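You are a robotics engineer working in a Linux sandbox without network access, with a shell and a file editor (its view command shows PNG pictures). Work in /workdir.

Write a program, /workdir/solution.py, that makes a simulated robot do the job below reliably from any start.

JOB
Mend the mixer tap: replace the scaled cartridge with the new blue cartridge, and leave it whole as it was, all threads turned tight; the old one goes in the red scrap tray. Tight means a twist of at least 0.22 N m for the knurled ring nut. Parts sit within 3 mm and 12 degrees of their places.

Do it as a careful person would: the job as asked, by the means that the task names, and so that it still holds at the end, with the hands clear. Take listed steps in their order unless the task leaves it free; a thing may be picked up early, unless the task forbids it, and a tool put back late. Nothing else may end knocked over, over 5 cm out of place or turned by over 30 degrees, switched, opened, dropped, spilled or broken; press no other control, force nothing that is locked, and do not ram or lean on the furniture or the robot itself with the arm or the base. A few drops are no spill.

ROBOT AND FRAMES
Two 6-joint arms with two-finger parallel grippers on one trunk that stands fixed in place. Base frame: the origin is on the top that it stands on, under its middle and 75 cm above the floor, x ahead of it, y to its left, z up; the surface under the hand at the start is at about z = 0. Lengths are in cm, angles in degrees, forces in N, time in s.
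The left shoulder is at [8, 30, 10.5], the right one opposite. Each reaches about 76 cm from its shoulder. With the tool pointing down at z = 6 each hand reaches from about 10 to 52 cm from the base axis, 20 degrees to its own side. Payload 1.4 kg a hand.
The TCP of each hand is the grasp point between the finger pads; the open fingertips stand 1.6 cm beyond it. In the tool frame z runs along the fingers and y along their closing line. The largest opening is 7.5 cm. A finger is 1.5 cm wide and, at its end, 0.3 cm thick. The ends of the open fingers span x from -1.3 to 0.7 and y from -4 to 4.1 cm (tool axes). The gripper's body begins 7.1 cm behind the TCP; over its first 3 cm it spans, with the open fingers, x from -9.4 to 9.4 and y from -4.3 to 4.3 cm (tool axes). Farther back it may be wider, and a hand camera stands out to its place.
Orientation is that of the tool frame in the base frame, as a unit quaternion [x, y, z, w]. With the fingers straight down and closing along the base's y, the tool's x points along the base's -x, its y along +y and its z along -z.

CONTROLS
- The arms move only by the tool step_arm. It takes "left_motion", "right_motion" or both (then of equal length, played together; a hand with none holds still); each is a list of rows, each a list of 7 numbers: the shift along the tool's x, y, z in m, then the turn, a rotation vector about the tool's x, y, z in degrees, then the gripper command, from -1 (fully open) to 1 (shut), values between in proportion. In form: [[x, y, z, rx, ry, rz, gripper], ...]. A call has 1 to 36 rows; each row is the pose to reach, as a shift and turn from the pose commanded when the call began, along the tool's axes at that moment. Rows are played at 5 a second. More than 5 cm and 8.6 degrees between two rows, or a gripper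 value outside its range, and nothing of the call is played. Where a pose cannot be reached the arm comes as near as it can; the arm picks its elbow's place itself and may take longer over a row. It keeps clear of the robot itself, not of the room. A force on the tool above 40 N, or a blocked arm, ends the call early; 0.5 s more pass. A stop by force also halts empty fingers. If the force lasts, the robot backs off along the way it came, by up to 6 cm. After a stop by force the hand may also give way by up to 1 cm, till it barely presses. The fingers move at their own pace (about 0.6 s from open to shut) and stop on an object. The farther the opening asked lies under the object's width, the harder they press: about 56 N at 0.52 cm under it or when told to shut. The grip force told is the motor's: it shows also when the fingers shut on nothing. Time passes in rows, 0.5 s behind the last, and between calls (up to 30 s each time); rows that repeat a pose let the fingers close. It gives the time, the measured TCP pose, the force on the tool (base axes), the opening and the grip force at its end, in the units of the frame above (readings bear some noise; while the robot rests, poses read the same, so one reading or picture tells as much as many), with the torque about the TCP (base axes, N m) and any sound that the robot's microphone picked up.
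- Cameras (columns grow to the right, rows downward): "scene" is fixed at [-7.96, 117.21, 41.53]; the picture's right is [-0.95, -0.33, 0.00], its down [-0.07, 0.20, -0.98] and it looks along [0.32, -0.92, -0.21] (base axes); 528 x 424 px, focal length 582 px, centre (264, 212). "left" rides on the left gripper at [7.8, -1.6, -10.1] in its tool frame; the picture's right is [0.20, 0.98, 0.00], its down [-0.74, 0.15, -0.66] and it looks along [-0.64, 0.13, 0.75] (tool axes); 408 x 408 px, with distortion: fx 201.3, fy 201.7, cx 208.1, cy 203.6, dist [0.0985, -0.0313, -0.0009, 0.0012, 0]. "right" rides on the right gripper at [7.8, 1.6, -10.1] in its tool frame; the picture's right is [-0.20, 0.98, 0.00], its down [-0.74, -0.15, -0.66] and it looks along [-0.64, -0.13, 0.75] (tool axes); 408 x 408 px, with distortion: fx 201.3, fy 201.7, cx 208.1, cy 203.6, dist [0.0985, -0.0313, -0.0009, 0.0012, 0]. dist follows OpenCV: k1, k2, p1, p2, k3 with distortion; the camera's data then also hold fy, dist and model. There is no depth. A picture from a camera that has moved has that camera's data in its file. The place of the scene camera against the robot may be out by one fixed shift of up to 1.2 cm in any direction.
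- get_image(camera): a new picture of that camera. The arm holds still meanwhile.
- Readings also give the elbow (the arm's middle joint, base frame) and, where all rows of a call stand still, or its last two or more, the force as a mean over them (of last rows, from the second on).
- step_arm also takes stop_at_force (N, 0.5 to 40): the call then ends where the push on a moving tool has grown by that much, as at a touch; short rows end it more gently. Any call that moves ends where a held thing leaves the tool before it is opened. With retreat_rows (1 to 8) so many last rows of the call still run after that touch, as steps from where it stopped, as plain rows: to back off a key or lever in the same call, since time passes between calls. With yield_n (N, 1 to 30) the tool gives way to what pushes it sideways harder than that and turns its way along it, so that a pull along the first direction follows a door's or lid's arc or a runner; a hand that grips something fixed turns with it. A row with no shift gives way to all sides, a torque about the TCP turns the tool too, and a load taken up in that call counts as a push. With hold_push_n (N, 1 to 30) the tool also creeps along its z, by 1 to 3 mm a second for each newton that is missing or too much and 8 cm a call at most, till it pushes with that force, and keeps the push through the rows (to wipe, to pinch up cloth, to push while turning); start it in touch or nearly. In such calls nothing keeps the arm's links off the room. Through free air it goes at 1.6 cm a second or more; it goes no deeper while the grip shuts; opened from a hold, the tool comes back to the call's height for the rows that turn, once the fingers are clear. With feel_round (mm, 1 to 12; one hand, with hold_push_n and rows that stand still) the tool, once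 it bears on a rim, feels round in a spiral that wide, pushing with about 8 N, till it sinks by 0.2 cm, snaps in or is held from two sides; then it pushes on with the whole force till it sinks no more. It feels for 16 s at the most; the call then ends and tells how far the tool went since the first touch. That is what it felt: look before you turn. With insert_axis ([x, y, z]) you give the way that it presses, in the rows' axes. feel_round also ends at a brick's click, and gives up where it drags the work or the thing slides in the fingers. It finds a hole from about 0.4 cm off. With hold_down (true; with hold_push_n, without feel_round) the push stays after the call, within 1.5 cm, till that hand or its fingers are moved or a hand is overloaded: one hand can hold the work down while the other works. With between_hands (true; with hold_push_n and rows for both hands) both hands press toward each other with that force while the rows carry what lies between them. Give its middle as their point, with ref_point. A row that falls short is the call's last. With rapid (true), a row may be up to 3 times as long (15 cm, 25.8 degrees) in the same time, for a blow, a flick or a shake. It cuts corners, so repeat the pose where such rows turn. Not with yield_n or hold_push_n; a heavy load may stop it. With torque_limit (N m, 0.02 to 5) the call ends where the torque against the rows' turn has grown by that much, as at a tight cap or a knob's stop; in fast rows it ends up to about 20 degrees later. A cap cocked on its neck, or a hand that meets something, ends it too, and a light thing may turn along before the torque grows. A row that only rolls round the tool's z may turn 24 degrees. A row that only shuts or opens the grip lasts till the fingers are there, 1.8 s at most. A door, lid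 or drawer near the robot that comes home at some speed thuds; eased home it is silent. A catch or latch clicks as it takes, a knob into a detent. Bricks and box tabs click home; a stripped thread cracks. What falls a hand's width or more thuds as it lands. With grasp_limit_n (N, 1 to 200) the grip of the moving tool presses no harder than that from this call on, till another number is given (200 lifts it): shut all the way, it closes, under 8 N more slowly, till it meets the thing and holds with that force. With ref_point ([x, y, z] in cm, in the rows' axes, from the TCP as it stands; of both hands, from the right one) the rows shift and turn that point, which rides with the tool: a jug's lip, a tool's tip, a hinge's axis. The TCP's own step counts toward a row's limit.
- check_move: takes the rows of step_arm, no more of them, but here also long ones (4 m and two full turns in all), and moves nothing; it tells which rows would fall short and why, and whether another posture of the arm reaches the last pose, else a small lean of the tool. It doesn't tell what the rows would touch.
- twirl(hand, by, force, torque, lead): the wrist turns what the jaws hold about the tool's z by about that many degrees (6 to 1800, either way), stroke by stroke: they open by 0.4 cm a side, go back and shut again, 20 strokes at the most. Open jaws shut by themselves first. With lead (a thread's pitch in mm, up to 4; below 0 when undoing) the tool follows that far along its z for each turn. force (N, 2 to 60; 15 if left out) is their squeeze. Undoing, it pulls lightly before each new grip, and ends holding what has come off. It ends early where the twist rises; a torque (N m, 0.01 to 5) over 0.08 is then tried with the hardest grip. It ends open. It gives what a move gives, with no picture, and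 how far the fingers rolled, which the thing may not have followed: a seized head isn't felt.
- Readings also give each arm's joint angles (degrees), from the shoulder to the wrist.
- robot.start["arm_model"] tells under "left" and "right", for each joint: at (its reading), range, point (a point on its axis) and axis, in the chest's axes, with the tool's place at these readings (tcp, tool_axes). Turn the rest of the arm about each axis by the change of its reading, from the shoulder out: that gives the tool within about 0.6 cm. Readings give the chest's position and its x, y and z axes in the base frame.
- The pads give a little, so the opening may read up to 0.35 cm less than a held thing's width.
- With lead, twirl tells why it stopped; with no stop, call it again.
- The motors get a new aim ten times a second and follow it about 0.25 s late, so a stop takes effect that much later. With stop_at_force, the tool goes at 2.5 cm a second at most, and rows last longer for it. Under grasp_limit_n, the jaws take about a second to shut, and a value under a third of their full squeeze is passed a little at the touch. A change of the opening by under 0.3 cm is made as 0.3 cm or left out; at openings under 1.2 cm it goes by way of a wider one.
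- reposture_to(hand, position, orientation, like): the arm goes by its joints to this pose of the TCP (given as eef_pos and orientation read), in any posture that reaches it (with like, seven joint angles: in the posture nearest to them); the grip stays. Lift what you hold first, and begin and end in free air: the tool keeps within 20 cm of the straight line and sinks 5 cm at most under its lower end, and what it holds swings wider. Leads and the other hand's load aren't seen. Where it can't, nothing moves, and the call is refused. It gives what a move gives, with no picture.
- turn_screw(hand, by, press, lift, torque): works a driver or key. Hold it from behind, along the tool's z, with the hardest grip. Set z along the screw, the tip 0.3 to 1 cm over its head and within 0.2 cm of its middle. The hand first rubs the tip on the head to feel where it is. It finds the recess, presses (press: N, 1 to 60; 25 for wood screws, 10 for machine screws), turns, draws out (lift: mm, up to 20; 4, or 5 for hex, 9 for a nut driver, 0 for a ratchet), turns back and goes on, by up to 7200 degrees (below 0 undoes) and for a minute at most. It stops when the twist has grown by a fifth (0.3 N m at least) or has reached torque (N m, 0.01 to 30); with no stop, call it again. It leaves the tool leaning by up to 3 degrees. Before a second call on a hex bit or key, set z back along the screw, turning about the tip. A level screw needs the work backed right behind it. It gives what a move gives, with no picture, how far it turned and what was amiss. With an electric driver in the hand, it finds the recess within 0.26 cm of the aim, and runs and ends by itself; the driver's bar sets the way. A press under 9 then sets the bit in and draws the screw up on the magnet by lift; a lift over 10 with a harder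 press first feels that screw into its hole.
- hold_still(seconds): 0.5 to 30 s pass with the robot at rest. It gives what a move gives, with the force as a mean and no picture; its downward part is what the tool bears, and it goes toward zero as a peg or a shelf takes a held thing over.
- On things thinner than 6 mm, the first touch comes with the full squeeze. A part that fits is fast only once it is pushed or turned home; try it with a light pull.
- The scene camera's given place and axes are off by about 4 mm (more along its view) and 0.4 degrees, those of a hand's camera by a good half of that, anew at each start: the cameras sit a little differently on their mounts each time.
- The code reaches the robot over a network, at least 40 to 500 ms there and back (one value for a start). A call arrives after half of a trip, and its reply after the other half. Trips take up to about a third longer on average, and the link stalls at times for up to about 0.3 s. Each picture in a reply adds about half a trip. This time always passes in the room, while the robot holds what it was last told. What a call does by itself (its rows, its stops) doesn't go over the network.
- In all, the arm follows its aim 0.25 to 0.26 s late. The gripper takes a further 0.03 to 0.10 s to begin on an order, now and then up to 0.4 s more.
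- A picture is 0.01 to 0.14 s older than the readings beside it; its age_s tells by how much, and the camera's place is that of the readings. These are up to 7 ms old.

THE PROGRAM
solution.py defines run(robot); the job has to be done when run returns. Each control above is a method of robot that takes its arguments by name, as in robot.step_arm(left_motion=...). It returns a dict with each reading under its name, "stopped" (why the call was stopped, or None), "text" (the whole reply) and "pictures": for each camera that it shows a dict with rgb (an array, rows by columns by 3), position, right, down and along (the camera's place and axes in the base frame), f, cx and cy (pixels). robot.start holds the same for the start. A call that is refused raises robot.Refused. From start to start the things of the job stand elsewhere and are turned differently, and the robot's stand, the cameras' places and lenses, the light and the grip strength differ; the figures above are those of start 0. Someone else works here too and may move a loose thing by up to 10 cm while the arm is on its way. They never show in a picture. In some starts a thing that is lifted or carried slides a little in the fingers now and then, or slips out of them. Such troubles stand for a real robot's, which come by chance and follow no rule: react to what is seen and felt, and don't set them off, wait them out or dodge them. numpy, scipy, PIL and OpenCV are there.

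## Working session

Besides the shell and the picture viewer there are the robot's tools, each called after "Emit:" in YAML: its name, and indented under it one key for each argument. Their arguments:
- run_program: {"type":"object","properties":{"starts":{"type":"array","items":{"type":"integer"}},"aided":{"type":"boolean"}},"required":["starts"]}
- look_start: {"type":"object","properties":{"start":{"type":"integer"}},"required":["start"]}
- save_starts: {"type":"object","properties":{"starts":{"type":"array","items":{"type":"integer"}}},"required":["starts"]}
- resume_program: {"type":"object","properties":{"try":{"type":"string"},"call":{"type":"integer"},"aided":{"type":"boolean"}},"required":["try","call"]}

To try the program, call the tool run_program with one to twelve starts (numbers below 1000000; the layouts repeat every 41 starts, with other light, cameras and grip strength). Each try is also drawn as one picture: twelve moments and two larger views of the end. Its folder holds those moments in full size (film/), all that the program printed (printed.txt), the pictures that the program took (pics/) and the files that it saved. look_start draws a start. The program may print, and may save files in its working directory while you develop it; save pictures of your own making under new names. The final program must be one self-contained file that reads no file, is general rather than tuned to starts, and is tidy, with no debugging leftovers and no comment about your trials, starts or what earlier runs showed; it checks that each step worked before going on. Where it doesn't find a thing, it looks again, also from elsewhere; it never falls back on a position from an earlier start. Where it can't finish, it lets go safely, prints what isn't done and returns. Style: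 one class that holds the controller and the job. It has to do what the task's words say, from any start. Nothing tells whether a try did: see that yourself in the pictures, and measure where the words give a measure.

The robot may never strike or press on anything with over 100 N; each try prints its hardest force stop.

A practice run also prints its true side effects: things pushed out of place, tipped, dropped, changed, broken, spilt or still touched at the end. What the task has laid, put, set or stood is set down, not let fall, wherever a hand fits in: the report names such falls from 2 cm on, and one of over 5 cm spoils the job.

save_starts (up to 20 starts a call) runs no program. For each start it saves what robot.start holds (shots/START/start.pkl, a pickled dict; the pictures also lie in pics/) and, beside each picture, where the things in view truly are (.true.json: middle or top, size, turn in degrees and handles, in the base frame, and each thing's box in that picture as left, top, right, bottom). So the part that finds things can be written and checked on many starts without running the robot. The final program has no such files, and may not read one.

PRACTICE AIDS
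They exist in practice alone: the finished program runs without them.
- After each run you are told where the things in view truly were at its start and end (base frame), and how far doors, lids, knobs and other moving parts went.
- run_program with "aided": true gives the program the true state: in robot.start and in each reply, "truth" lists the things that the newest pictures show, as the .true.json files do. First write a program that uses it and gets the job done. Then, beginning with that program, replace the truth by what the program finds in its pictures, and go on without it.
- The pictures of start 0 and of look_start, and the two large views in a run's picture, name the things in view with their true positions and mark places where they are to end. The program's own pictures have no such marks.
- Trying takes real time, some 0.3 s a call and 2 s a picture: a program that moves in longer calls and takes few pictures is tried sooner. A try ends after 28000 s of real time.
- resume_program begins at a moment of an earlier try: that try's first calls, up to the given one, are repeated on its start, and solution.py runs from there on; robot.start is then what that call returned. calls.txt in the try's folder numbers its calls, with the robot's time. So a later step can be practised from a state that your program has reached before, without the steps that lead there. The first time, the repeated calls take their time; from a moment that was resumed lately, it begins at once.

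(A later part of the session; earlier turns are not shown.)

```bash
cd /workdir && cat src/job.py | head -520
```

```text
def part(radius, height, seat, entry, rim, guided, width, hold, squeeze,
         past=0.0, push=0.0, press=None, keyed=False, snaps=False):
    """What the job knows of a part.

    seat: its height on the tap; entry: the height it must clear; rim: how far above its seat the close fit begins;
    guided: how far above its seat it must stay upright;
    width, hold, squeeze: its width at the grip, the grip's height on it and the grip's force in N;
    past: how near its seat it is once past every rim; push: the force in N that it is put on with;
    press: the opening of the fingers for pressing it home from above.
    """
    return SimpleNamespace(**locals())


PARTS = {
    'old cartridge': part(1.25, 6.82, 6.7, 9.7, 3.0, 3.3, 1.6, 5.15, 200),
    'new cartridge': part(1.25, 6.82, 6.7, 9.7, 3.0, 3.8, 1.6, 5.15, 200, 0.2, 12, 0.0, keyed=True),
    'nut': part(2.0, 1.38, 8.77, 13.55, 2.3, 2.3, 3.9, 1.85, 200, 0.85, 7),
    'dome': part(2.3, 2.25, 8.55, 13.55, 1.65, 2.0, 4.5, 1.85, 35, 0.7, 15, 2.4, snaps=True),
    'collar': part(1.33, 0.9, 10.78, 13.55, 1.3, 1.5, 2.55, 1.88, 15, 0.3, 7, 2.0),
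    'lever': part(1.9, 2.38, 12.0, 13.55, 1.55, 2.3, 3.7, 1.85, 200, 0.6, 20, 1.0, keyed=True, snaps=True),
}
# Parts that show few clear edges when they rest this way, and the allowance on their score.
FAINT = {'standing collar': 20, 'lying lever': 15}
JOINTS = [0, 1, 3, 4, 5, 6]
PARKING = np.array([0.0, 0.0, -50.0, 0.0, 0.0, 0.0])
CLEAR = 18.0
FINGERTIP = 1.56
TOUCH = 7.0
PITCH = 0.15
WAIST = frame(UP * 10)
BOARD_TOP, TRAY_FLOOR = 1.1, 0.4
LEAN, QUARTER = 36.0, 88.0
LEAFLET, WALL = 46.5, -44.0


def pinch(height, azimuth, lean=0.0):
    """The tool's pose with the middle of its pads at about this height over the origin."""
    pads = upright(UP * (height + abs(lean) / 200), azimuth) @ frame(axes=turn([0, -lean, 0]) @ DOWN)
    return pads @ frame([0.1, 0, -1])


def grip_on(name, azimuth, lean=0.0):
    """The tool's pose in a part's frame when it grips that part."""
    return pinch(PARTS[name].hold - 1, azimuth, lean)


def attitude(pose):
    """Which way up a part is in this pose."""
    return ('standing', 'lying', 'inverted')[round(tilt_of(pose) / 90)]


def shape_of(name, pose):
    """The stack of shapes that a part shows when it rests on something in this pose."""
    special = f'{attitude(pose)} {name}'
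    return {special if special in SHAPES else name: 0.0}


def rests_of(name):
    """The poses in which a part can rest on level ground, over the place where it is gripped."""
    spec, rests = PARTS[name], [np.eye(4)]
    for side in (1, -1) if name == 'lever' else (1,):
        rests.append(frame([-side * (spec.hold - 0.8), 0, spec.radius], turn([0, 90 * side, 0]) @ turn(UP * 7 * side)))
    if f'inverted {name}' in SHAPES:
        rests.append(frame(UP * spec.height, turn([0, 180, 0])))
    return rests


def middle_of(name, pose):
    return carry(pose, [0, -2.8 * (name == 'lever'), PARTS[name].height / 2])


def slant_of(name, pose):
    """By how much a pose is tilted from the nearest way that the part can rest on level ground."""
    return min(np.degrees(np.arccos(np.clip(rest[2, :3] @ pose[2, :3], -1, 1))) if name == 'lever'
               else abs(tilt_of(pose) - tilt_of(rest)) for rest in rests_of(name))


def tilts(*angles):
    """No tilt, and tilts by these angles all the way round."""
    return [np.eye(4)] + [frame(axes=turn(turn(UP * way) @ [angle, 0, 0]))
                          for angle in angles for way in range(0, 360, 45)]


def footing(name, pose):
    """The frame on the ground under the place where a part is gripped, and the part's rest in that frame.

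    For a fallen part, the frame's x is the direction that has to be turned upward.
    """
    spec, tilt, across = PARTS[name], tilt_of(pose), np.cross(UP, pose[:3, 2])
    gripped = carry(pose, UP * (spec.hold - 0.8))
    righting = turn(across / (norm(across) + 1e-9) * (90 * round(tilt / 90) - tilt))
    pose = frame(gripped, righting) @ frame(-gripped) @ pose
    ground = {'standing': levelled(pose), 'lying': upright(gripped - UP * spec.radius, bearing_of(pose[:3, 2])),
              'inverted': upright(carry(pose, UP * spec.height), bearing_of(pose[:3, 0]))}[attitude(pose)]
    return ground, inv(ground) @ pose


def pad_height(name, rest):
    """How high above the ground a part is gripped that rests this way."""
    spec = PARTS[name]
    return {'standing': spec.hold - 1, 'lying': 1.05, 'inverted': min(spec.height - 0.53, 1.6)}[attitude(rest)]


def turning_grips(name, rest):
    """The tool's poses in a fallen part's footing, before and after the quarter turn that rights it."""
    spec, before = PARTS[name], pinch(pad_height(name, rest), 0, -LEAN)
    low, high = (spec.radius, spec.hold - 0.8) if 'cartridge' in name else (pad_height(name, rest), spec.radius)
    return [before, frame(UP * high, turn([0, -QUARTER, 0])) @ frame(-UP * low) @ before]


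def match_part(name, pic, stack, guess, *options):
    """Fits a part to a picture. The lever may have swivelled, so it is tried at several turns."""
    yaws = (0, -7, 7, -14, 14, -21, 21) if name == 'lever' else (0,)
    fits = [match(pic, stack, raised(guess, 0, yaw), *options) for yaw in yaws]
    return max(fits, key=lambda each: each.support + 0.08 * (each is fits[0]))


def by_key(name, pic, pose):
    """The pose of a part; that of the new cartridge is turned to where the picture shows its key."""
    yaw = key_turn(pic, pose) if name == 'new cartridge' and attitude(pose) == 'standing' else None
    return raised(pose, 0, yaw) if yaw and abs(yaw) > 4 else pose


def crowding(points, tool, opening):
    """A cost for how many of the points lie in or close to the hand."""
    local = carry(inv(tool), points[np.abs(points[:, :2] - tool[:2, 3]).max(1) < 18])
    camera = (local[:, 2] < -6.5) & (local[:, 0] > 0) & (local[:, 0] < 11) & (np.abs(local[:, 1]) < 4.5)
    within, close = in_gripper(local, opening, 0.3) | camera, in_gripper(local, opening, 1.0)
    return 25 * np.sqrt(within.sum()) + 2 * np.sqrt(close.sum())


def azimuth_of(tool):
    return yaw_of(tool[:3, :3] @ DOWN)


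def above(pose, height):
    return frame(UP * height) @ pose


def at_height(pose, height):
    return frame([*pose[:2, 3], height], pose[:3, :3])


def levelled(pose, height=0.0):
    """The pose stood upright, and raised by height."""
    return upright(pose[:3, 3] + UP * height, yaw_of(pose))


class TapRepair:
    """The controller of the two arms, and the job. A step that fails raises RuntimeError."""

    def __init__(self, robot):
        self.robot, self.reading = robot, robot.start
        self.troubles = RuntimeError, LookupError, np.linalg.LinAlgError, robot.Refused
        self.fitted = {'tap': 0.0}
        self.fitted.update((name, PARTS[name].seat) for name in ('old cartridge', 'nut', 'dome', 'collar', 'lever'))
        self.loose, self.astray, self.tried_grips = {}, set(), []
        self.heard, self.twists = set(), [0.1] * 3
        self.holding = self.held = self.first_held = self.held_rest = self.held_width = None
        self.arms = {hand: self.prepare_arm(hand) for hand in ('left', 'right')}

    # Readings and pictures

    def prepare_arm(self, hand):
        """An arm's model and state. offset is the error of its joints' readings; bias makes up for their friction."""
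        given, chest = self.robot.start['arm_model'][hand], np.array(self.robot.start['chest position'])
        axis = np.array(given['axis'])[JOINTS]
        model = SimpleNamespace(
            at=np.array(given['at'])[JOINTS], range=np.array(given['range'])[JOINTS],
            axis=axis / np.linalg.norm(axis, axis=1)[:, None], point=np.array(given['point'])[JOINTS] + chest,
            tool=frame(given['tcp'] + chest, Rotation.from_matrix(np.transpose(given['tool_axes'])).as_matrix()))
        arm = self.arm = SimpleNamespace(hand=hand, model=model, base=model.point[0] * [1, 1, 0], offset=np.zeros(6),
                                         bias=np.zeros(6), grip=-1.0, table=0.0, drag=0.0, pictures=[], places={},
                                         mount_support=0.0, in_step=True, calibrated=False)
        arm.command = self.joints()
        first = self.robot.start['pictures'][hand]
        arm.mount = arm.given_mount = inv(forward(model, arm.command)[0]) @ self.camera_pose(first)
        self.fit_mount(self.picture(first))
        return arm

    def other_hand(self):
        return 'right' if self.arm.hand == 'left' else 'left'

    def read(self, key):
        return np.array(self.reading[f'{self.arm.hand}_{key}'], float)

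    def joints(self):
        axes = Rotation.from_quat(self.read('orientation')).as_matrix()
        return solve(self.arm.model, frame(self.read('eef_pos'), axes))

    def pose_at(self, joints):
        """Where the tool truly is when the joints read these angles."""
        return forward(self.arm.model, joints + self.arm.offset)[0]

    def tool(self):
        return self.pose_at(self.joints())

    @staticmethod
    def camera_pose(data):
        axes = np.transpose([data['right'], data['down'], data['along']])
        return frame(data['position'], Rotation.from_matrix(axes).as_matrix())

    def picture(self, data=None):
        """A picture from the hand's camera, new unless its data are given."""
        arm = self.arm
        data = data or self.robot.get_image(camera=arm.hand)['pictures'][arm.hand]
        pic = SimpleNamespace(rgb=np.float32(data['rgb']), focal=np.array([data['f'], data.get('fy', data['f'])]),
                              centre=np.array([data['cx'], data['cy']]), dist=data.get('dist', np.zeros(5)),
                              opening=float(self.read('grip_width')),
                              joints=solve(arm.model, self.camera_pose(data) @ inv(arm.given_mount)))
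        pic.edges = edge_maps(pic.rgb)
        arm.pictures = arm.pictures[-7:] + [pic]
        return self.placed(pic)

    def placed(self, pic):
        """The picture, with the poses of its tool and its camera by the present calibration."""
        pic.tool = self.pose_at(pic.joints)
        pic.pose = pic.tool @ self.arm.mount
        return pic

    def fit_mount(self, pic):
        """Corrects the camera's place on the hand by the outline of the open fingers."""
        arm = self.arm
        fit = match(pic, {'fingers': 0.0}, pic.tool, [0.3] * 6, arm.mount, reaches=(12, 8, 5, 3, 2, 1.5))
        if fit.support > max(arm.mount_support + 0.1, 0.5):
            arm.mount, arm.mount_support = inv(fit.pose) @ pic.pose, fit.support
        note('mount', arm.hand, arm.mount[:3, 3], fit.support)  #DBG
        self.placed(pic)

    # Motion

    def joints_for(self, pose, margin=2.0):
        """The readings at which the tool truly has this pose, or None if it is out of reach."""
        model = self.arm.model
        joints = solve(model, pose)
        if joints is not None:
            joints = joints - self.arm.offset
            if (joints > model.range[:, 0] + margin).all() and (joints < model.range[:, 1] - margin).all():
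                return joints
        return None

    def leaned(self, pose):
        """The readings for this pose, with the tool leaning outward as little as its reach demands."""
        across = np.cross(pose[:3, 3] - self.arm.base, UP)
        for lean in np.r_[0:10, 10:62:2]:
            joints = self.joints_for(frame(pose[:3, 3], turn(across / norm(across) * lean) @ pose[:3, :3]))
            if joints is not None:
                return joints
        raise RuntimeError('a place is out of reach')

    def line(self, start, end):
        """Joint readings along the straight line from one pose of the tool to another."""
        step = step_of(inv(start) @ end)
        count = int(max(norm(step[:3]) / 1.5, norm(step[3:]) / 20)) + 1
        return [self.leaned(start @ nudge(step * k / count)) for k in range(1, count + 1)]

    def play(self, path, pace=3.0, swing=8.0, **options):
        """Moves through a list of joint readings, by at most pace and swing in a row. Tells what stopped it."""
        arm, rows = self.arm, []
        last = arm.command
        for joints in path:
            joints = np.clip(joints + arm.bias, arm.model.range[:, 0] + 0.4, arm.model.range[:, 1] - 0.4)
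            count = 1
            while True:
                between = np.linspace(last, joints, count + 1)
                poses = [forward(arm.model, each)[0] for each in between]
                steps = [step_of(inv(a) @ b) for a, b in zip(poses, poses[1:])]
                excess = max(max(norm(step[:3]) / pace, norm(step[3:]) / swing) for step in steps)
                if excess <= 1:
                    break
                count = int(np.ceil(count * excess))
            rows += zip(between[1:], poses[1:])
            last = joints
        rows.append(rows[-1])
        while rows:
            origin = inv(forward(arm.model, arm.command)[0])
            steps = [step_of(origin @ pose) for _, pose in rows[:36]]
            steps = steps[:next((k for k, step in enumerate(steps) if norm(step[3:]) > 171), 36)]
            motion = [[*map(float, step[:3] / 100), *map(float, step[3:]), arm.grip] for step in steps]
            self.reading = self.robot.step_arm(**{f'{arm.hand}_motion': motion}, **options)
            arm.command, rows = rows[len(steps) - 1][0], rows[len(steps):]
            text, stopped = self.reading['text'], self.reading['stopped']
            trace(self, len(steps))  #DBG
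            self.heard.update(sound for sound in ('snap', 'pop') if sound in text)
            if stopped or 'out of reach' in text or 'commanded pose is now' in text:
                arm.command, arm.bias, arm.in_step, rows = self.joints(), np.zeros(6), False, []
            if self.holding and self.read('grip_width') < max(self.held_width - 0.8, 0.4):
                self.lose_hold()
        return stopped

    def aimed(self):
        """The pose that the tool is meant to have."""
        return self.pose_at(self.arm.command - self.arm.bias)

    def glide(self, goal, **options):
        """Moves the tool in a straight line."""
        return self.play(self.line(self.aimed(), goal), **options)

    def get_in_step(self):
        """After a stop, takes the hand into free air and makes the robot's commanded pose the program's again."""
        arm = self.arm
        self.glide(self.overhead(self.tool()))
        if 'would meet' in self.reading['text']:
            homeward = (arm.base - self.tool()[:3, 3]) * [1, 1, 0]
            self.glide(self.overhead(frame(8 * homeward / norm(homeward)) @ self.tool()), pace=1.0)
        joints = self.joints()
        with suppress(self.robot.Refused):
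            self.reading = self.robot.reposture_to(hand=arm.hand, position=self.read('eef_pos').tolist(),
                                                   orientation=self.read('orientation').tolist(),
                                                   like=self.read('joint angles').tolist())
            arm.command, arm.bias, arm.in_step = joints, np.zeros(6), True

    def at_arms_length(self, pose):
        """The pose, moved out from the arm's base as far as is needed to raise the hand there."""
        outward = (pose[:3, 3] - self.arm.base) * [1, 1, 0]
        return frame(outward * max(14 / norm(outward) - 1, 0)) @ pose

    def overhead(self, pose):
        """The pose at a height that clears the table; a tool that leans far is stood up."""
        if tilt_of(pose) < 135:
            pose = upright(pose[:3, 3], azimuth_of(pose)) @ frame(axes=DOWN)
        return self.at_arms_length(at_height(pose, max(pose[2, 3], CLEAR)))

    def travel(self, goal, opening=None, slack=3.0):
        """Moves the tool to within slack of goal, by way of a height that clears everything on the table."""
        if not self.arm.in_step:
            self.get_in_step()
        here = self.tool()
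        self.arm.bias = np.zeros(6)
        if opening is not None:
            self.arm.grip = max(-1.0, 1 - 2 * opening / 7.5)
        start, end = self.overhead(here), self.overhead(goal)
        rise, top = self.line(here, start), self.leaned(end)
        count = int(np.abs(top - rise[-1]).max() / 20) + 1
        over = [self.pose_at(joints) for joints in np.linspace(rise[-1], top, count + 1)[1:-1]]
        over = [self.leaned(self.overhead(pose)) for pose in over]
        stopped = self.play(rise + rise[-1:] + over + [top, top] + self.line(end, goal))
        if stopped or norm((self.tool() - goal)[:3, 3]) > slack:
            raise RuntimeError('the arm was stopped on its way')

    def trim(self, goal, gain=0.7):
        """Shifts the commands against the joints' friction, by how far the tool rests from goal."""
        self.arm.bias = np.clip(self.arm.bias + gain * (self.leaned(goal) - self.joints()), -2.0, 2.0)

    def settle(self, goal, within=0.08):
        """Moves the tool to goal, and trims the commands till it rests there."""
        for count in range(5):
            if count:
                self.trim(goal)
            if self.glide(goal, pace=1.0) or self.push() > 28:
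                raise RuntimeError('the hand met something on its way')
            error = step_of(inv(self.pose_at(self.leaned(goal))) @ self.tool())
            if norm(error[:3]) < within and norm(error[3:]) < 0.7:
                break

    def stay(self, rows=3, **options):
        self.play([self.arm.command - self.arm.bias] * rows, **options)

    def view(self, point, height=25.0, back=7.0, azimuth=0.0):
        """Takes a picture of a spot on the table from above."""
        outward = point - self.arm.base
        distance = norm(outward[:2])
        back = np.clip(back, distance - 32, distance - 17) if height > 22 else back
        over = upright([*point[:2], height], bearing_of(outward) + azimuth)
        pose = self.at_arms_length(over @ frame([-back, 0, 0], DOWN))
        pose[:2, 3] = min(pose[0, 3], LEAFLET - 5), max(pose[1, 3], WALL + 13)
        self.travel(pose, opening=None if self.holding else 7.5, slack=np.inf)
        return self.picture()

    def rest(self):
        """Takes the hand up and to its own side."""
        facing = upright(self.arm.base + UP * 24, 25 if self.arm.hand == 'left' else 0)
        self.travel(facing @ frame([18, 0, 0], DOWN), opening=7.5)

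    # Finding things

    def in_hand(self, pic):
        return [(self.holding, pic.tool @ self.held)] if self.holding else []

    def on_tap(self):
        tap = self.arm.places.get('plate')
        return [] if tap is None else [(name, raised(tap, height)) for name, height in self.fitted.items()]

    def stack_of(self, slab):
        return self.fitted if slab == 'plate' else {slab: 0.0}

    def fit_flat(self, slab, pic, rough):
        """Fits the plate, the board or the tray from a rough pose, and then what stands on it, each way round."""
        doubt = (2, 2, 0.3, 0.6, 0.6, 6) if self.arm.calibrated else (2, 2, 2, 4, 4, 6)

        def best_fit(stack, guesses, centre, reaches):
            fits = [match(pic, stack, guess, doubt, centre, self.in_hand(pic), reaches=reaches) for guess in guesses]
            return max(fits, key=lambda each: each.score)

        ways = [raised(rough, 0, yaw) @ tilt for yaw in (0, 90) for tilt in tilts(1.25 * doubt[3])]
        fit = best_fit({slab: 0.0}, ways, np.eye(4), (14, 9, 6, 3, 2, 1.5))
        if slab == 'plate':
            ways = [raised(fit.pose, 0, yaw) @ tilt @ frame([0, 1.5, 0])
                    for yaw in (0, 90, 180, 270) for tilt in tilts(0.75 * doubt[3])]
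            fit = best_fit(self.fitted, ways, WAIST, (5, 3, 1.5))
            fit = best_fit(self.fitted, [fit.pose], WAIST, (3, 2, 1.5, 1.5))
        note('fits', fit.support, fit.score, fit.pose[:3, 3], yaw_of(fit.pose), tilt_of(fit.pose))  #DBG
        show(pic, self.stack_of(slab), fit, self.in_hand(pic))  #DBG
        return fit

    def find_flat(self, slab):
        """Searches the table for the tap's plate, the board or the tray. Gives the picture and the fit."""
        arm = self.arm
        pics = [self.placed(pic) for pic in arm.pictures] + self.arms[self.other_hand()].pictures[-1:]
        hints = sorted((find_slab(pic, slab) for pic in pics), key=lambda hint: -hint[1])
        spots = [pose[:3, 3] for pose, score in hints[:1] if score > 0.28]
        spots += [arm.places[slab][:3, 3]] if slab in arm.places else []
        spots += [carry(upright(arm.base, -np.sign(arm.base[1]) * bearing), [reach, 0, 0])
                  for reach in (32, 20, 45) for bearing in (40, 5, 65) + (-25,) * (arm.hand == 'left')]
        for spot in spots:
            for _ in range(2):
                pic = self.view(spot)
                rough, score = find_slab(pic, slab, self.in_hand(pic))
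                note('slab', slab, rough[:2, 3], yaw_of(rough), score)  #DBG
                if score < 0.28 or norm(rough[:2, 3] - spot[:2]) < 6:
                    break
                spot = rough[:3, 3]
            if score > 0.35:
                fit = self.fit_flat(slab, pic, above(rough, arm.table))
                if fit.support > 0.52:
                    arm.places[slab] = fit.pose
                    return pic, fit
        raise RuntimeError(f'the {slab} was not found')

    def calibrate(self):
        """Finds the tap and, from several views of it, how far the joints' readings are off."""
        arm = self.arm
        arm.offset, arm.table = np.zeros(6), 0.0
        pic, fit = self.find_flat('plate')
        guess = np.r_[np.zeros(6), fit.pose[:2, 3], 0, yaw_of(fit.pose)]
        spread = np.array([1.5, 1.5, 1.5, 4, 4, 4, 10, 10, 0.4, 20])
        views, state = [], guess

        def misfit(values):
            tap = inv(upright(values[6:9], values[9]) @ WAIST)
            errors = [weight @ step_of(tap @ forward(arm.model, joints + values[:6])[0] @ seen @ WAIST)
                      for joints, seen, weight in views]
            return np.concatenate(errors + [(values - guess) / spread])

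        for stance in ((21, 4, -50), (19, 3, -100), (19, 3, 0), (19, 3, 100), (20, 4, 50), (18, -1, 0), None):
            if fit.support > 0.5:
                noise = np.linalg.inv(fit.information) + np.diag([0.04] * 3 + [0.1] * 3) ** 2
                views.append((pic.joints, inv(pic.tool) @ fit.pose, np.linalg.cholesky(np.linalg.inv(noise)).T))
                state = least_squares(misfit, state, loss='cauchy', f_scale=3).x
                arm.offset, arm.table, arm.places['plate'] = state[:6], state[8], upright(state[6:9], state[9])
                note('calib', state, np.percentile(np.abs(misfit(state)), [85, 100]), fit.support)  #DBG
            if stance:
                pic = self.view(arm.places['plate'][:3, 3], *stance)
                fit = match(pic, self.fitted, arm.places['plate'], (1, 1, 1, 2, 2, 4), WAIST, search=22,
                            reaches=(7, 5, 3, 2, 1.5, 1.5))
                show(pic, self.fitted, fit)  #DBG
        if len(views) < 5 or np.percentile(np.abs(misfit(state)), 85) > 4:
            raise RuntimeError('the views of the tap do not agree')
        arm.calibrated = True

    def track(self, slab, pic):
        """Updates the place of the tap, the board or the tray from a picture. Tells if it is still there."""
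        guess = at_height(levelled(self.arm.places[slab]), self.arm.table)
        for search in (6, 25):
            fit = match(pic, self.stack_of(slab), guess, (0.6, 0.6, 0.2, 0.2, 0.2, 2), WAIST, self.in_hand(pic), search)
            if fit.support > 0.55:
                break
        note('track', slab, step_of(inv(guess @ WAIST) @ fit.pose @ WAIST), 'support', fit.support)  #DBG
        show(pic, self.stack_of(slab), fit, self.in_hand(pic))  #DBG
        if fit.support > 0.45:
            self.arm.places[slab] = fit.pose
        return fit.support > 0.45

    def tap_in(self, pic):
        """The tap's pose by this picture; if it has gone, it is searched for and the step fails."""
        if not self.track('plate', pic):
            self.find_flat('plate')
            raise RuntimeError('the tap has moved')
        return self.arm.places['plate']

    def looks_like(self, name, pic, pose):
        """Whether the colour at this pose is that of the part. Chrome that lies on its side mirrors the ground."""
        chrome = 1.3, 2.2, -0.3, 0.35 if attitude(pose) == 'lying' else 0.13
        radius, height, low, high = {'new cartridge': (0.9, 2.7, -3, -0.15), 'old cartridge': (0.9, 2.7, 0.1, 0.7),
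                                     'collar': (1.12, 0.8, 0.6, 3), 'nut': (1.5, 1.3, 0.1, 0.7)}.get(name, chrome)
        theta = np.radians(np.arange(0, 360, 15))
        points = carry(pose, np.c_[radius * np.cos(theta), radius * np.sin(theta), height + 0 * theta])
        points = points[visible(pic, points)]
        note('  tint', name, np.median(tint(pic, points), 1) if len(points) else None)  #DBG
        return len(points) > 3 and low < np.median(tint(pic, points)[1]) < high

    def spot_part(self, name, pic):
        """The pose of a loose part that is still about where it was, or None."""
        ground, rest = footing(name, self.loose[name])
        guess, spread = ground @ rest, (1, 1, 0.12, 0.4, 0.4, 4)
        if name in self.astray and slant_of(name, self.loose[name]) > 6:
            guess, spread = self.loose[name], (1, 1, 0.12, 1, 1, 4)
        fit = match_part(name, pic, shape_of(name, guess), guess, spread, inv(rest) @ frame(UP), self.on_tap(), 14)
        note('spot', name, fit.pose[:3, 3], yaw_of(fit.pose), 'tilt', tilt_of(fit.pose), 'moved', fit.pose[:3, 3] - guess[:3, 3], 'support', fit.support)  #DBG
        show(pic, shape_of(name, guess), fit, self.on_tap())  #DBG
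        return by_key(name, pic, fit.pose) if fit.support > 0.5 and self.looks_like(name, pic, fit.pose) else None

    def beyond(self, slab, points):
        """How far points lie outside the outline of the board, the plate or the tray."""
        if slab not in self.arm.places:
            return np.full(np.shape(points)[:-1], np.inf)
        local = carry(inv(levelled(self.arm.places[slab])), points)[..., :2] + [0, 1.5 * (slab == 'plate')]
        return (np.abs(local) - np.array(SLABS[slab][0]) / 2).max(-1)

    def ground_at(self, points):
        """The height of the surface under points."""
        on_slab = np.minimum(self.beyond('board', points), self.beyond('plate', points)) < 0
        return self.arm.table + BOARD_TOP * on_slab + TRAY_FLOOR * (self.beyond('tray', points) < 0)

    def can_work_at(self, place):
        """Whether the hand gets to a place without meeting the robot or the wall."""
        x, y, base = *place[:2], self.arm.base
        own_arm, other_arm = np.hypot(x - base[0], y - base[1]), np.hypot(x - base[0], y + base[1])
```

```bash
cd /workdir && sed -n 520,940p src/job.py
```

```text
        own_arm, other_arm = np.hypot(x - base[0], y - base[1]), np.hypot(x - base[0], y + base[1])
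        return 6.5 < own_arm < 53 and other_arm > 22 and np.hypot(x, y) > 11 and y > WALL + 6 and (x > 8 or y > 42)

    def fits_near(self, name, pic, place, reach, *slants):
        """Fits of a part with its middle within reach of a place, for each way that it can rest, the best first."""
        others, place = self.on_tap(), np.r_[place[:2], self.ground_at(place)]
        search, fits = int(1.2 * reach * pic.focal[0] / norm(pic.pose[:3, 3] - place)), []
        for rest in rests_of(name):
            stack, middle = shape_of(name.replace('new', 'old'), rest), middle_of(name, rest)
            centre, found = inv(rest) @ frame(middle), []
            for yaw in range(0, 360, 8) if name == 'lever' or attitude(rest) == 'lying' else (0,):
                guess = upright(place, yaw) @ frame(middle * [-1, -1, 0]) @ rest
                points, tangents = seen_edges(pic, stack, guess)
                found.append((best_shift(pic, *pixels_and_normals(pic, guess, points[::2], tangents[::2]), search)[1]
                              if len(points) > 30 else -1, guess))
            guesses = [guess for _, guess in sorted(found, key=lambda each: -each[0])[:2]]
            if attitude(rest) == 'lying' and name in ('nut', 'dome'):
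                guesses.append(upright(place, 180) @ frame(-place) @ guesses[0])
            for guess in guesses:
                pose = match(pic, stack, guess, (3, 3, 0.1, 0.5, 0.5, 5), centre, others, search).pose
                on_edge = above(pose, self.arm.table + BOARD_TOP / 2 - place[2])
                fits += [match(pic, stack, start, (1, 1, 0.3, 2, 2, 5), centre, others, 2 if start is pose else 6)
                         for start in [pose] + [on_edge @ centre @ tilt @ inv(centre) for tilt in tilts(*slants)[1:]]]
        return sorted(fits, key=lambda each: -each.score)

    def fits_on_tap(self, name, pic):
        """Fits of a part that has fallen back onto the tap, level or askew, the best first."""
        spec, centre = PARTS[name], frame(UP * PARTS[name].height / 2)
        guesses = [raised(self.arm.places['plate'], height) @ centre @ tilt @ inv(centre)
                   for height in np.arange(spec.seat, spec.entry + 0.1, 0.75) for tilt in tilts(16, 34)]
        return sorted((match(pic, {name: 0.0}, guess, (0.4, 0.4, 0.3, 4, 4, 5), centre, self.on_tap(), 10)
                       for guess in guesses), key=lambda each: -each.score)

    def tap_score(self, pic, *hiding):
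        """How well a picture bears out those edges of the tap that no (name, pose) pair hides."""
        return match(pic, self.fitted, self.arm.places['plate'], (0.6, 0.6, 0.2, 0.2, 0.2, 2), WAIST, hiding, 6).score

    def recognise(self, name, pics, place):
        """The score and the pose of a part near a place that all these pictures bear out best."""
        centre, best = frame(middle_of(name, np.eye(4))), (35.0, None, [])
        on_tap = norm(place[:2] - self.arm.places['plate'][:2, 3]) < 1
        slants = () if self.is_roomy(name, place) else (12, 24, 38)
        for first in pics:
            guesses = self.fits_on_tap(name, first) if on_tap else self.fits_near(name, first, place, 2.0, *slants)
            for pose in (each.pose for rank, each in enumerate(guesses) if rank < 4 or slant_of(name, each.pose) < 5):
                stack = {name: 0.0} if on_tap else shape_of(name.replace('new', 'old'), pose)
                pose, fits = match_all(pics, stack, pose, centre, self.on_tap())
                views = [(pic, fit) for pic, fit in zip(pics, fits)
                         if fit.support > 0.5 and self.looks_like(name, pic, fit.pose)]
                score = sum(fit.score for fit in fits) - min(slant_of(name, pose), 10)
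                score += FAINT.get(f'{attitude(pose)} {name}', 0)
                if on_tap and score > best[0]:
                    score -= max(sum(self.tap_score(pic) - self.tap_score(pic, (name, pose)) for pic in pics), 0)
                note('  hypothesis', middle_of(name, pose), 'tilt', tilt_of(pose), 'yaw', yaw_of(pose), [f's{each.support:.2f} e{each.score:.0f}' for each in fits], score, len(views))  #DBG
                if len(views) > 1 and score > best[0]:
                    best = score, pose, sorted(views, key=lambda each: -each[1].score)
        score, pose, views = best
        if views: note('examined', name, middle_of(name, pose), 'tilt', tilt_of(pose), 'yaw', yaw_of(pose), 'score', score)  #DBG
        if views: show(views[0][0], shape_of(name, pose), views[0][1], self.on_tap())  #DBG
        if views and name == 'new cartridge' and attitude(pose) == 'standing':
            yaws = [yaw for yaw in (key_turn(pic, fit.pose) for pic, fit in views) if yaw is not None]
            pose = raised(pose, 0, yaws[0] if yaws else 180 - self.turned_away(pose))
        return score, pose

    def turned_away(self, pose):
        """By how much a part's key or handle is turned away from the arm's base."""
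        return wrap(yaw_of(pose) + 90 - bearing_of(pose[:3, 3] - self.arm.base))

    def likely_places(self, name):
        """Looks over the table and yields places where a part may be: clear ones at once, doubtful ones last."""
        arm, last, tap = self.arm, self.loose[name][:3, 3], self.arm.places['plate'][:3, 3]
        spots = [carry(upright(arm.base, -np.sign(arm.base[1]) * bearing), [reach, 0, 0]) for reach, bearings in (
            (14, (60, 0, -60)), (25, (70, 40, 5, -30, -65, -100)), (39, (60, 35, 5, -25, -55))) for bearing in bearings]
        hints = [(25.0 if norm((last - tap)[:2]) < 12 else 20.0, tap)]
        for spot in [last] + sorted(filter(self.can_work_at, spots), key=lambda each: norm(each - last)):
            pic = self.view(spot, 19.0 if norm(spot - arm.base) > 18 else 12.5, 3.0)
            for place in list(filter(self.can_work_at, odd_spots(pic, arm.table + 1.8, self.on_tap(), 20)))[:20]:
                fit = self.fits_near(name, pic, place, 3.5 if name == 'lever' else 2.5)[0]
                if fit.score > 7 and fit.support > 0.45 and self.looks_like(name, pic, fit.pose):
                    hints.append((fit.score + 8 * (norm(fit.pose[:2, 3] - last[:2]) < 6), middle_of(name, fit.pose)))
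            hints.sort(key=lambda each: -each[0])
            note('search', name, spot, [(place, round(score)) for score, place in hints[:4]])  #DBG
            show(pic, {}, None, self.on_tap())  #DBG
            while hints and hints[0][0] > 21:
                yield hints.pop(0)[1]
        yield from (place for _, place in hints[:16])

    def find_part(self, name):
        """Searches for a part that is not where it was, looking at each likely place from three sides."""
        tap, score, pose = self.arm.places['plate'], 0.0, None
        tried = [(middle_of(other, at), 1.0) for other, at in self.loose.items()
                 if other != name and other not in self.astray]
        for place in filter(self.can_work_at, self.likely_places(name)):
            if any(norm((place - other)[:2]) < gap for other, gap in tried):
                continue
            tried.append((place, 2.0))
            height = 18.0 if norm(place[:2] - tap[:2, 3]) < 18 else 12.5
            pics = [self.view(place, height, 3.0, azimuth) for azimuth in (0, 70, -70)]
            for pic in pics: show(pic, {name: 0.0}, SimpleNamespace(pose=upright(place), support=-1.0), self.on_tap())  #DBG
            score, pose = max((score, pose), self.recognise(name, pics, place), key=lambda each: each[0])
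            if score > 48:
                break
        if pose is None:
            raise LookupError(f'the {name} was not found')
        self.astray.discard(name)
        local = inv(tap) @ pose
        if norm(carry(local, UP)[:2]) < 0.4 and tilt_of(local) < 13:
            self.fitted[name] = max(local[2, 3], PARTS[name].seat)
            del self.loose[name]
            raise RuntimeError(f'the {name} has fallen onto the tap')
        self.loose[name] = pose
        if (tilt_of(pose) > 6 or self.beyond('board', pose[:3, 3]) > -PARTS[name].radius
                or PARTS[name].keyed and abs(self.turned_away(pose)) > 100):
            self.astray.add(name)

    def pose_of(self, name):
        return raised(self.arm.places['plate'], self.fitted[name]) if name in self.fitted else self.loose[name]

    def sight(self, name):
        """Looks at a part that is to be gripped; if it has gone, it is searched for and the step fails."""
        pic = self.picture()
        if name in self.fitted:
            self.tap_in(pic)
        else:
            pose = self.spot_part(name, pic)
            if pose is None or norm(step_of(inv(self.loose[name]) @ pose)[3:]) > 25:
                self.find_part(name)
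                raise RuntimeError(f'the {name} has moved')
            self.loose[name] = pose
        return self.pose_of(name)

    def check_held(self, pic):
        """Measures how the held part sits between the fingers: about as before, or slid downward."""
        name, guess = self.holding, pic.tool @ self.held
        pads = inv(guess) @ upright(carry(pic.tool, UP * 0.8), azimuth_of(pic.tool))
        stack = {name: 0.0} if attitude(self.held_rest) == 'standing' else shape_of(name, self.held_rest)
        fit = max((match_part(name, pic, stack, guess, (0.12, 0.05, 0.12, 0.6, 1.5, 2), pads, self.on_tap(), search)
                   for search in (5, 0)), key=lambda each: each.support)
        if fit.support < 0.7:
            slid = [match(pic, stack, guess @ pads @ nudge([0, 0, -slide, 0, tip, 0]) @ inv(pads),
                          (0.1, 0.05, 0.5, 1.5, 8, 8), pads, self.on_tap(), 10, (5, 3, 2, 1.5))
                    for slide in (0, 0.5, 1.0, 1.5) for tip in (-12, 0, 12)]
            slid = [each for each in slid
                    if abs(each.pose[2, 3] - guess[2, 3]) > 0.45 or tilt_of(inv(guess) @ each.pose) > 6]
            fit = max([fit] + slid, key=lambda each: each.support + 0.14 * (each is fit))
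        note('held', name, step_of(inv(pic.tool @ self.held @ pads) @ fit.pose @ pads), 'support', fit.support)  #DBG
        show(pic, stack, fit, self.on_tap())  #DBG
        if fit.support > 0.42:
            self.held = inv(pic.tool) @ by_key(name, pic, fit.pose)
        return fit.support > 0.42

    def has_slid(self):
        """Whether the held part has moved so far in the fingers that it needs a new grip."""
        gripped = UP * (PARTS[self.holding].hold - 0.8)
        return (norm(carry(self.held, gripped) - carry(self.first_held, gripped)) > 0.6
                or tilt_of(inv(self.first_held) @ self.held) > (6 if self.holding == 'nut' else 10))

    def clutter(self, name):
        """Points within the things on the table, but for this part."""
        table = self.arm.table
        ticks = np.arange(-8, 58, 0.6), np.arange(-45, 72, 0.6), np.arange(0.9, 15) + table
        grid = np.stack(np.meshgrid(*ticks), -1).reshape(-1, 3)
        x, y, z = (grid - UP * table).T
        solid = (self.ground_at(grid) > grid[:, 2]) | (np.abs(self.beyond('tray', grid) + 0.3) < 0.45) & (z < 2.2)
        middle, half = self.arm.places['plate'][1, 3], 30.0
        if name in self.loose and middle_of(name, self.loose[name])[0] > LEAFLET + 1:
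            # A part that is seen beyond the leaflet's foot lies beside the leaflet.
            half = max(abs(self.loose[name][1, 3] - middle) - 4, 6)
        solid |= (np.abs(x - LEAFLET - 0.73 * z) < 0.4) & (np.abs(y - middle) < half)
        solid |= (np.hypot(x, y) < 7) | (np.hypot(x - 6, np.abs(y) - 30) < 4.5)
        for other, pose in self.on_tap() + [each for each in self.loose.items() if each[0] != name]:
            solid |= inside(SHAPES[other], carry(inv(pose), grid), 0.15)
        return grid[solid]

    # Gripping and setting down

    def effort(self, pose, rise, grip):
        """How awkward it is to hold a part by this grip from a pose up to rise above it."""
        joints = [self.joints_for(raised(pose, height) @ grip, 3.5) for height in (rise, 0)]
        return np.inf if joints[0] is None or joints[1] is None else abs(joints[0][5]) / 15

    def best_grip(self, name, source, rise, target=None, target_rise=0.0):
        """The grip that leans least and lets a part go up from source and down to target. Gives its cost too."""
        azimuths = np.array([60, 75, 90, 105, 120, 270] if name == 'lever' else range(0, 360, 15))
        best, clutter = (np.inf, None), self.clutter(name) if name in self.loose else np.zeros((0, 3))
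        clutter = clutter[clutter[:, 2] > source[2, 3] + 0.4]
        for lean in (0,) if name == 'nut' else range(0, 42, 3):
            if lean >= best[0]:
                break
            grips = [grip_on(name, azimuth, lean) for azimuth in azimuths]
            costs = lean + np.array([self.effort(source, rise, grip) for grip in grips])
            costs += [crowding(clutter, source @ grip, PARTS[name].width + 2.2) for grip in grips]
            if target is not None:
                later = np.array([self.effort(target, target_rise, grip) for grip in grips])
                costs += later if PARTS[name].keyed else later.min()
            if PARTS[name].keyed:
                costs += np.abs(wrap(azimuths - 90)) / 8
            else:
                costs += [sum(40 * (inv(tried) @ source @ grip)[1, 1] ** 2 for tried in self.tried_grips
                              if norm((tried - source)[:2, 3]) < 1.5) for grip in grips]
            if costs.min() < best[0]:
                best = costs.min(), grips[costs.argmin()]
        return best

    def best_turn(self, target, rise):
        """The target, turned about its axis if that suits the arm that holds a part much better."""
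        grip = self.held_rest @ inv(self.held)
        yaw = min(range(0, 360, 15), key=lambda each: self.effort(raised(target, 0, each), rise, grip) + 3 * bool(each))
        return raised(target, 0, yaw)

    def open(self, opening):
        self.holding = None
        self.arm.grip = max(-1.0, 1 - 2 * opening / 7.5)
        self.stay(3)

    def come_to(self, name, grip, opening):
        """Brings the fingers to a part, looking on the way."""
        hover = max(3.5, 15.2 - self.fitted[name] - PARTS[name].hold + FINGERTIP) if name in self.fitted else 3.5
        self.travel(above(self.pose_of(name) @ grip, hover), opening)
        for _ in range(3):
            before = self.pose_of(name)
            pose = self.sight(name)
            if norm(pose[:2, 3] - before[:2, 3]) < 0.6:
                break
            self.glide(above(pose @ grip, hover))
        self.glide(above(pose @ grip, 2.8), pace=1.0)
        if self.sink(above(pose @ grip, 0.7), 0.0, TOUCH, 0.15) > 0.5:
            raise RuntimeError(f'something is in the way of the fingers at the {name}')
        goal = self.sight(name) @ grip
        if name in self.loose:
            goal = above(goal, max(self.sink(above(goal, 0.1), 0.5, TOUCH, 0.0), 0))
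        self.settle(goal, 0.11)

    def take_hold(self, name, slack=0.4):
        """Shuts the fingers, which must stop within slack of the part's width."""
        self.arm.grip = 1.0
        self.stay(6, grasp_limit_n=PARTS[name].squeeze)
        self.held_width = float(self.read('grip_width'))
        if abs(self.held_width - PARTS[name].width) > slack:
            self.open(PARTS[name].width + 2)
            raise RuntimeError(f'the fingers missed the {name}')
        self.holding, self.held = name, inv(self.tool()) @ self.pose_of(name)
        self.held[1, 3] -= carry(self.held, UP * (PARTS[name].hold - 0.8))[1]
        self.first_held, self.held_rest = self.held, footing(name, self.pose_of(name))[1]

    def grasp(self, name, grip):
        """Grips a part, given the tool's pose in the part's frame."""
        if grip is None:
            raise RuntimeError(f'the {name} is out of reach')
        note('GRASP', name, step_of(grip @ frame(axes=DOWN)))  #DBG
        self.come_to(name, grip, PARTS[name].width + 2.2)
        self.take_hold(name)

    def lose_hold(self):
        name, self.holding = self.holding, None
        if name not in self.fitted:
            self.loose[name] = at_height(levelled(self.tool()), self.arm.table)
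            self.astray.add(name)
        raise RuntimeError(f'the {name} slipped out of the fingers')

    def push(self):
        """How hard the tool presses down, beyond the joints' friction."""
        return self.read('contact_force')[2] - self.arm.drag

    def sink(self, goal, free, limit, lowest=-0.9, watch=None):
        """Lowers the tool toward goal till it presses with limit or a part snaps in. Gives its height above goal.

        More than free above goal it should meet nothing; there it is steered onto the line that leads down to goal.
        watch, if given, tells how far it truly is from that line.
        """
        height, step, drags = self.aimed()[2, 3] - goal[2, 3], 0.3, []
        self.heard.clear()
        while True:
            height -= step
            stopped = self.glide(above(goal, height))
            *aside, actual = (self.tool() - goal)[:3, 3]
            step = 0.3 if self.push() < 12 else 0.15
            note('  sink', height, actual, np.array(aside))  #DBG
            if actual > free and actual - height < 0.5 and self.push() < 12:
                drags.append(self.read('contact_force')[2])
                self.arm.drag = np.clip(np.median(drags), 0, 8)
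                self.trim(above(goal, height), 0.7)
                if watch:
                    seen = watch()
                    note('  seen', seen)  #DBG
                    goal, aside = frame([*(aside - seen), 0]) @ goal, seen
                if actual < free + 0.45 and norm(aside) > (0.06 if watch else 0.08) and len(drags) < 9:
                    step = 0.06
            elif self.push() > limit and actual - height > 0.1 or self.read('contact_force')[2] > 33:
                return actual
            if stopped or 'snap' in self.heard or actual < lowest or height < actual - 2.5:
                return actual

    def unload(self):
        """Takes the push off the tool where it has got to."""
        self.glide(at_height(self.aimed(), self.tool()[2, 3] + 0.05), pace=0.4)

    def let_go(self, rise=3.5):
        self.open(PARTS[self.holding].width + 1.4)
        self.glide(above(self.aimed(), rise), pace=1.0)

    def touch_down(self, target):
        """Lowers the held part from just above a pose till the ground bears it."""
        goal = target @ inv(self.held)
        self.settle(above(goal, 1.5), 0.2)
        if not -1.8 < self.sink(goal, 0.5, TOUCH, -1.8) < 1.0:
            raise RuntimeError(f'the {self.holding} does not come to rest where it should')
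        self.unload()
        self.loose[self.holding] = self.tool() @ self.held

    def set_down(self, ground):
        """Sets the held part down on a frame on the ground, the way up that it was gripped."""
        self.travel(above(ground @ self.held_rest @ inv(self.held), 2.6))
        self.check_held(self.picture())
        self.touch_down(ground @ self.held_rest)
        self.let_go()

    def pick_up(self, name, grip):
        """Grips a loose part and lifts it. A grip that fails is remembered."""
        if grip is not None:
            self.tried_grips.append(self.loose[name] @ grip)
        self.grasp(name, grip)
        del self.loose[name]
        self.glide(above(self.aimed(), 2.0), pace=0.5)
        self.check_held(self.picture())
        self.tried_grips.clear()

    def free_spot(self):
        """A pose on the board for the held part, away from the other parts and from the tap."""
        name, arm = self.holding, self.arm
        pic = self.view(arm.places['board'][:3, 3], 20.0, 3.0)
        if not self.track('board', pic):
            pic = self.find_flat('board')[0]
        board = at_height(levelled(arm.places['board']), arm.table + BOARD_TOP)
        tap = arm.places['plate']
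        taken = [(tap[:2, 3], 15.0), (carry(tap, [0, -9, 0])[:2], 10.0), (arm.base[:2], 18.0)]
        for other, pose in self.loose.items():
            if other != name:
                taken.append((pose[:2, 3], 10.0 if 'cartridge' in other else 7.0))
                taken += [(carry(pose, [0, -6, 0])[:2], 6.0)] * (other == 'lever')
        for spot in odd_spots(pic, board[2, 3] + 1, self.in_hand(pic), 42):
            in_view = visible(pic, spot + [corner for corner, _ in square(1.5, 0)], others=self.in_hand(pic)).all()
            if in_view and self.beyond('board', spot) < -1.8 and all(norm(spot[:2] - point) > 4 for point, _ in taken):
                note('unknown thing at', spot)  #DBG
                taken.append((spot[:2], 7.0))
        options, grip = [], inv(self.held)
        for x in np.arange(-7.5, 7.6, 1):
            for y in np.arange(-8.5, 8.6, 1):
                place = carry(board, [x, y, 0])
                for aside in (0, 45, -45, 90, -90):
                    pose = upright(place, bearing_of(place - arm.base) + aside - azimuth_of(grip))
                    ends = [place, carry(pose, [0, -6, 0])] if name == 'lever' else [place]
                    room = min(norm(end[:2] - point) - gap + 5 * k
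                               for k, end in enumerate(ends) for point, gap in taken)
                    cost = abs(norm((place - arm.base)[:2]) - 27) / 6 - norm([x, y]) / 4 - min(room, 0.5) * 10
                    cost += abs(aside) / 5 + max(abs(self.turned_away(pose)) - 30, 0) * PARTS[name].keyed
                    options.append((cost, pose, [grip]))
        return self.clearest(name, options, PARTS[name].width + 1.4)[0]

    # Fallen parts

    def clearest(self, name, options, opening):
        """Of several (cost, ground frame, tool poses in it), the one that best keeps clear of the things about."""
        clutter, best = self.clutter(name), (np.inf, None, None)
        for cost, ground, tools in sorted(options, key=lambda each: each[0]):
            for tool in tools:
                if cost < best[0]:
                    cost += crowding(clutter[clutter[:, 2] > ground[2, 3] + 0.4], ground @ tool, opening)
                if cost < best[0]:
                    cost += self.effort(ground, 3.5, tool)
            if cost < best[0]:
                best = cost, ground, tools
        if best[1] is None:
            raise LookupError(f'the {name} is out of reach')
        note('clearest', best[0], best[1][:3, 3], yaw_of(best[1]), step_of(best[2][0] @ frame(axes=DOWN)))  #DBG
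        return best[1:]

    def gather(self, name):
        """Picks a part up from wherever it has fallen, as it lies, by a grip that has not failed before."""
        pose, options = self.loose[name], []
        ground, rest = footing(name, pose)
        if slant_of(name, pose) > 8:
            ground = pose @ inv(rest)
        azimuths = (0, 180) if attitude(rest) == 'lying' else range(0, 360, 15)
        if name == 'lever':
            azimuths = [bearing_of(rest[:3, 1]) + side + aside for side in (0, 180) for aside in (0, -12, 12, -24, 24)]
        for azimuth, lean in product(azimuths, range(-36, 37, 6)):
            tool = pinch(pad_height(name, rest), azimuth, lean)
            at = ground @ tool
            cost = (360 - tilt_of(tool) - tilt_of(at)) / 2 + 60 * abs(at[2, 1])
            cost += 60 * sum(norm(step_of(inv(at) @ other) * [10, 10, 10, 1, 1, 1]) < 25 for other in self.tried_grips)
            options.append((cost, ground, [tool]))
        self.pick_up(name, inv(pose) @ ground @ self.clearest(name, options, PARTS[name].width + 2.2)[1][0])

    def is_roomy(self, name, place, reach=4.5):
        """Whether the ground within reach of a place is level, and clear of the tap and the other parts."""
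        around = place + [corner for corner, _ in square(reach, 0)]
        others = [middle_of(other, pose) for other, pose in self.loose.items() if other != name]
        return (np.ptp(self.ground_at(around)) == 0 and self.beyond('plate', place) > reach
                and all(norm((place - other)[:2]) > reach + 2.5 for other in others))

    def free_lane(self, later_tools=()):
        """A frame on level ground for the held part, with room for the hand now and in later poses."""
        arm, options = self.arm, []
        tools = [*later_tools, self.held_rest @ inv(self.held)]
        for reach in range(18, 37, 3):
            for bearing in range(-72, 110, 6):
                place = carry(upright(arm.base, bearing), [reach, 0, 0])
                on_table = place[0] > 2 and place[1] < arm.places['board'][1, 3] + 24
                if on_table and self.can_work_at(place) and self.is_roomy(self.holding, place):
                    cost = abs(reach - 27) / 2 + 4 * (self.beyond('board', place) > 0)
                    options += [(cost, upright(place + UP * self.ground_at(place), bearing + aside), tools)
                                for aside in (45, 60, 72, -45, -60, -72)]
        return self.clearest(self.holding, options, PARTS[self.holding].width + 2.2)[0]

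    def carry_clear(self, name):
        """Takes a part that leans or has no room by its middle, and leaves it to settle on level ground."""
        spec, pose = PARTS[name], self.loose[name]
        lengthwise = pose[:3, 1 if name == 'lever' else 2]
        ground = upright(carry(pose, UP * spec.height / 2) - UP * spec.radius, bearing_of(lengthwise))
        options = [(abs(lean) + abs(aside), ground, [pinch(spec.radius, side + aside, lean)])
```

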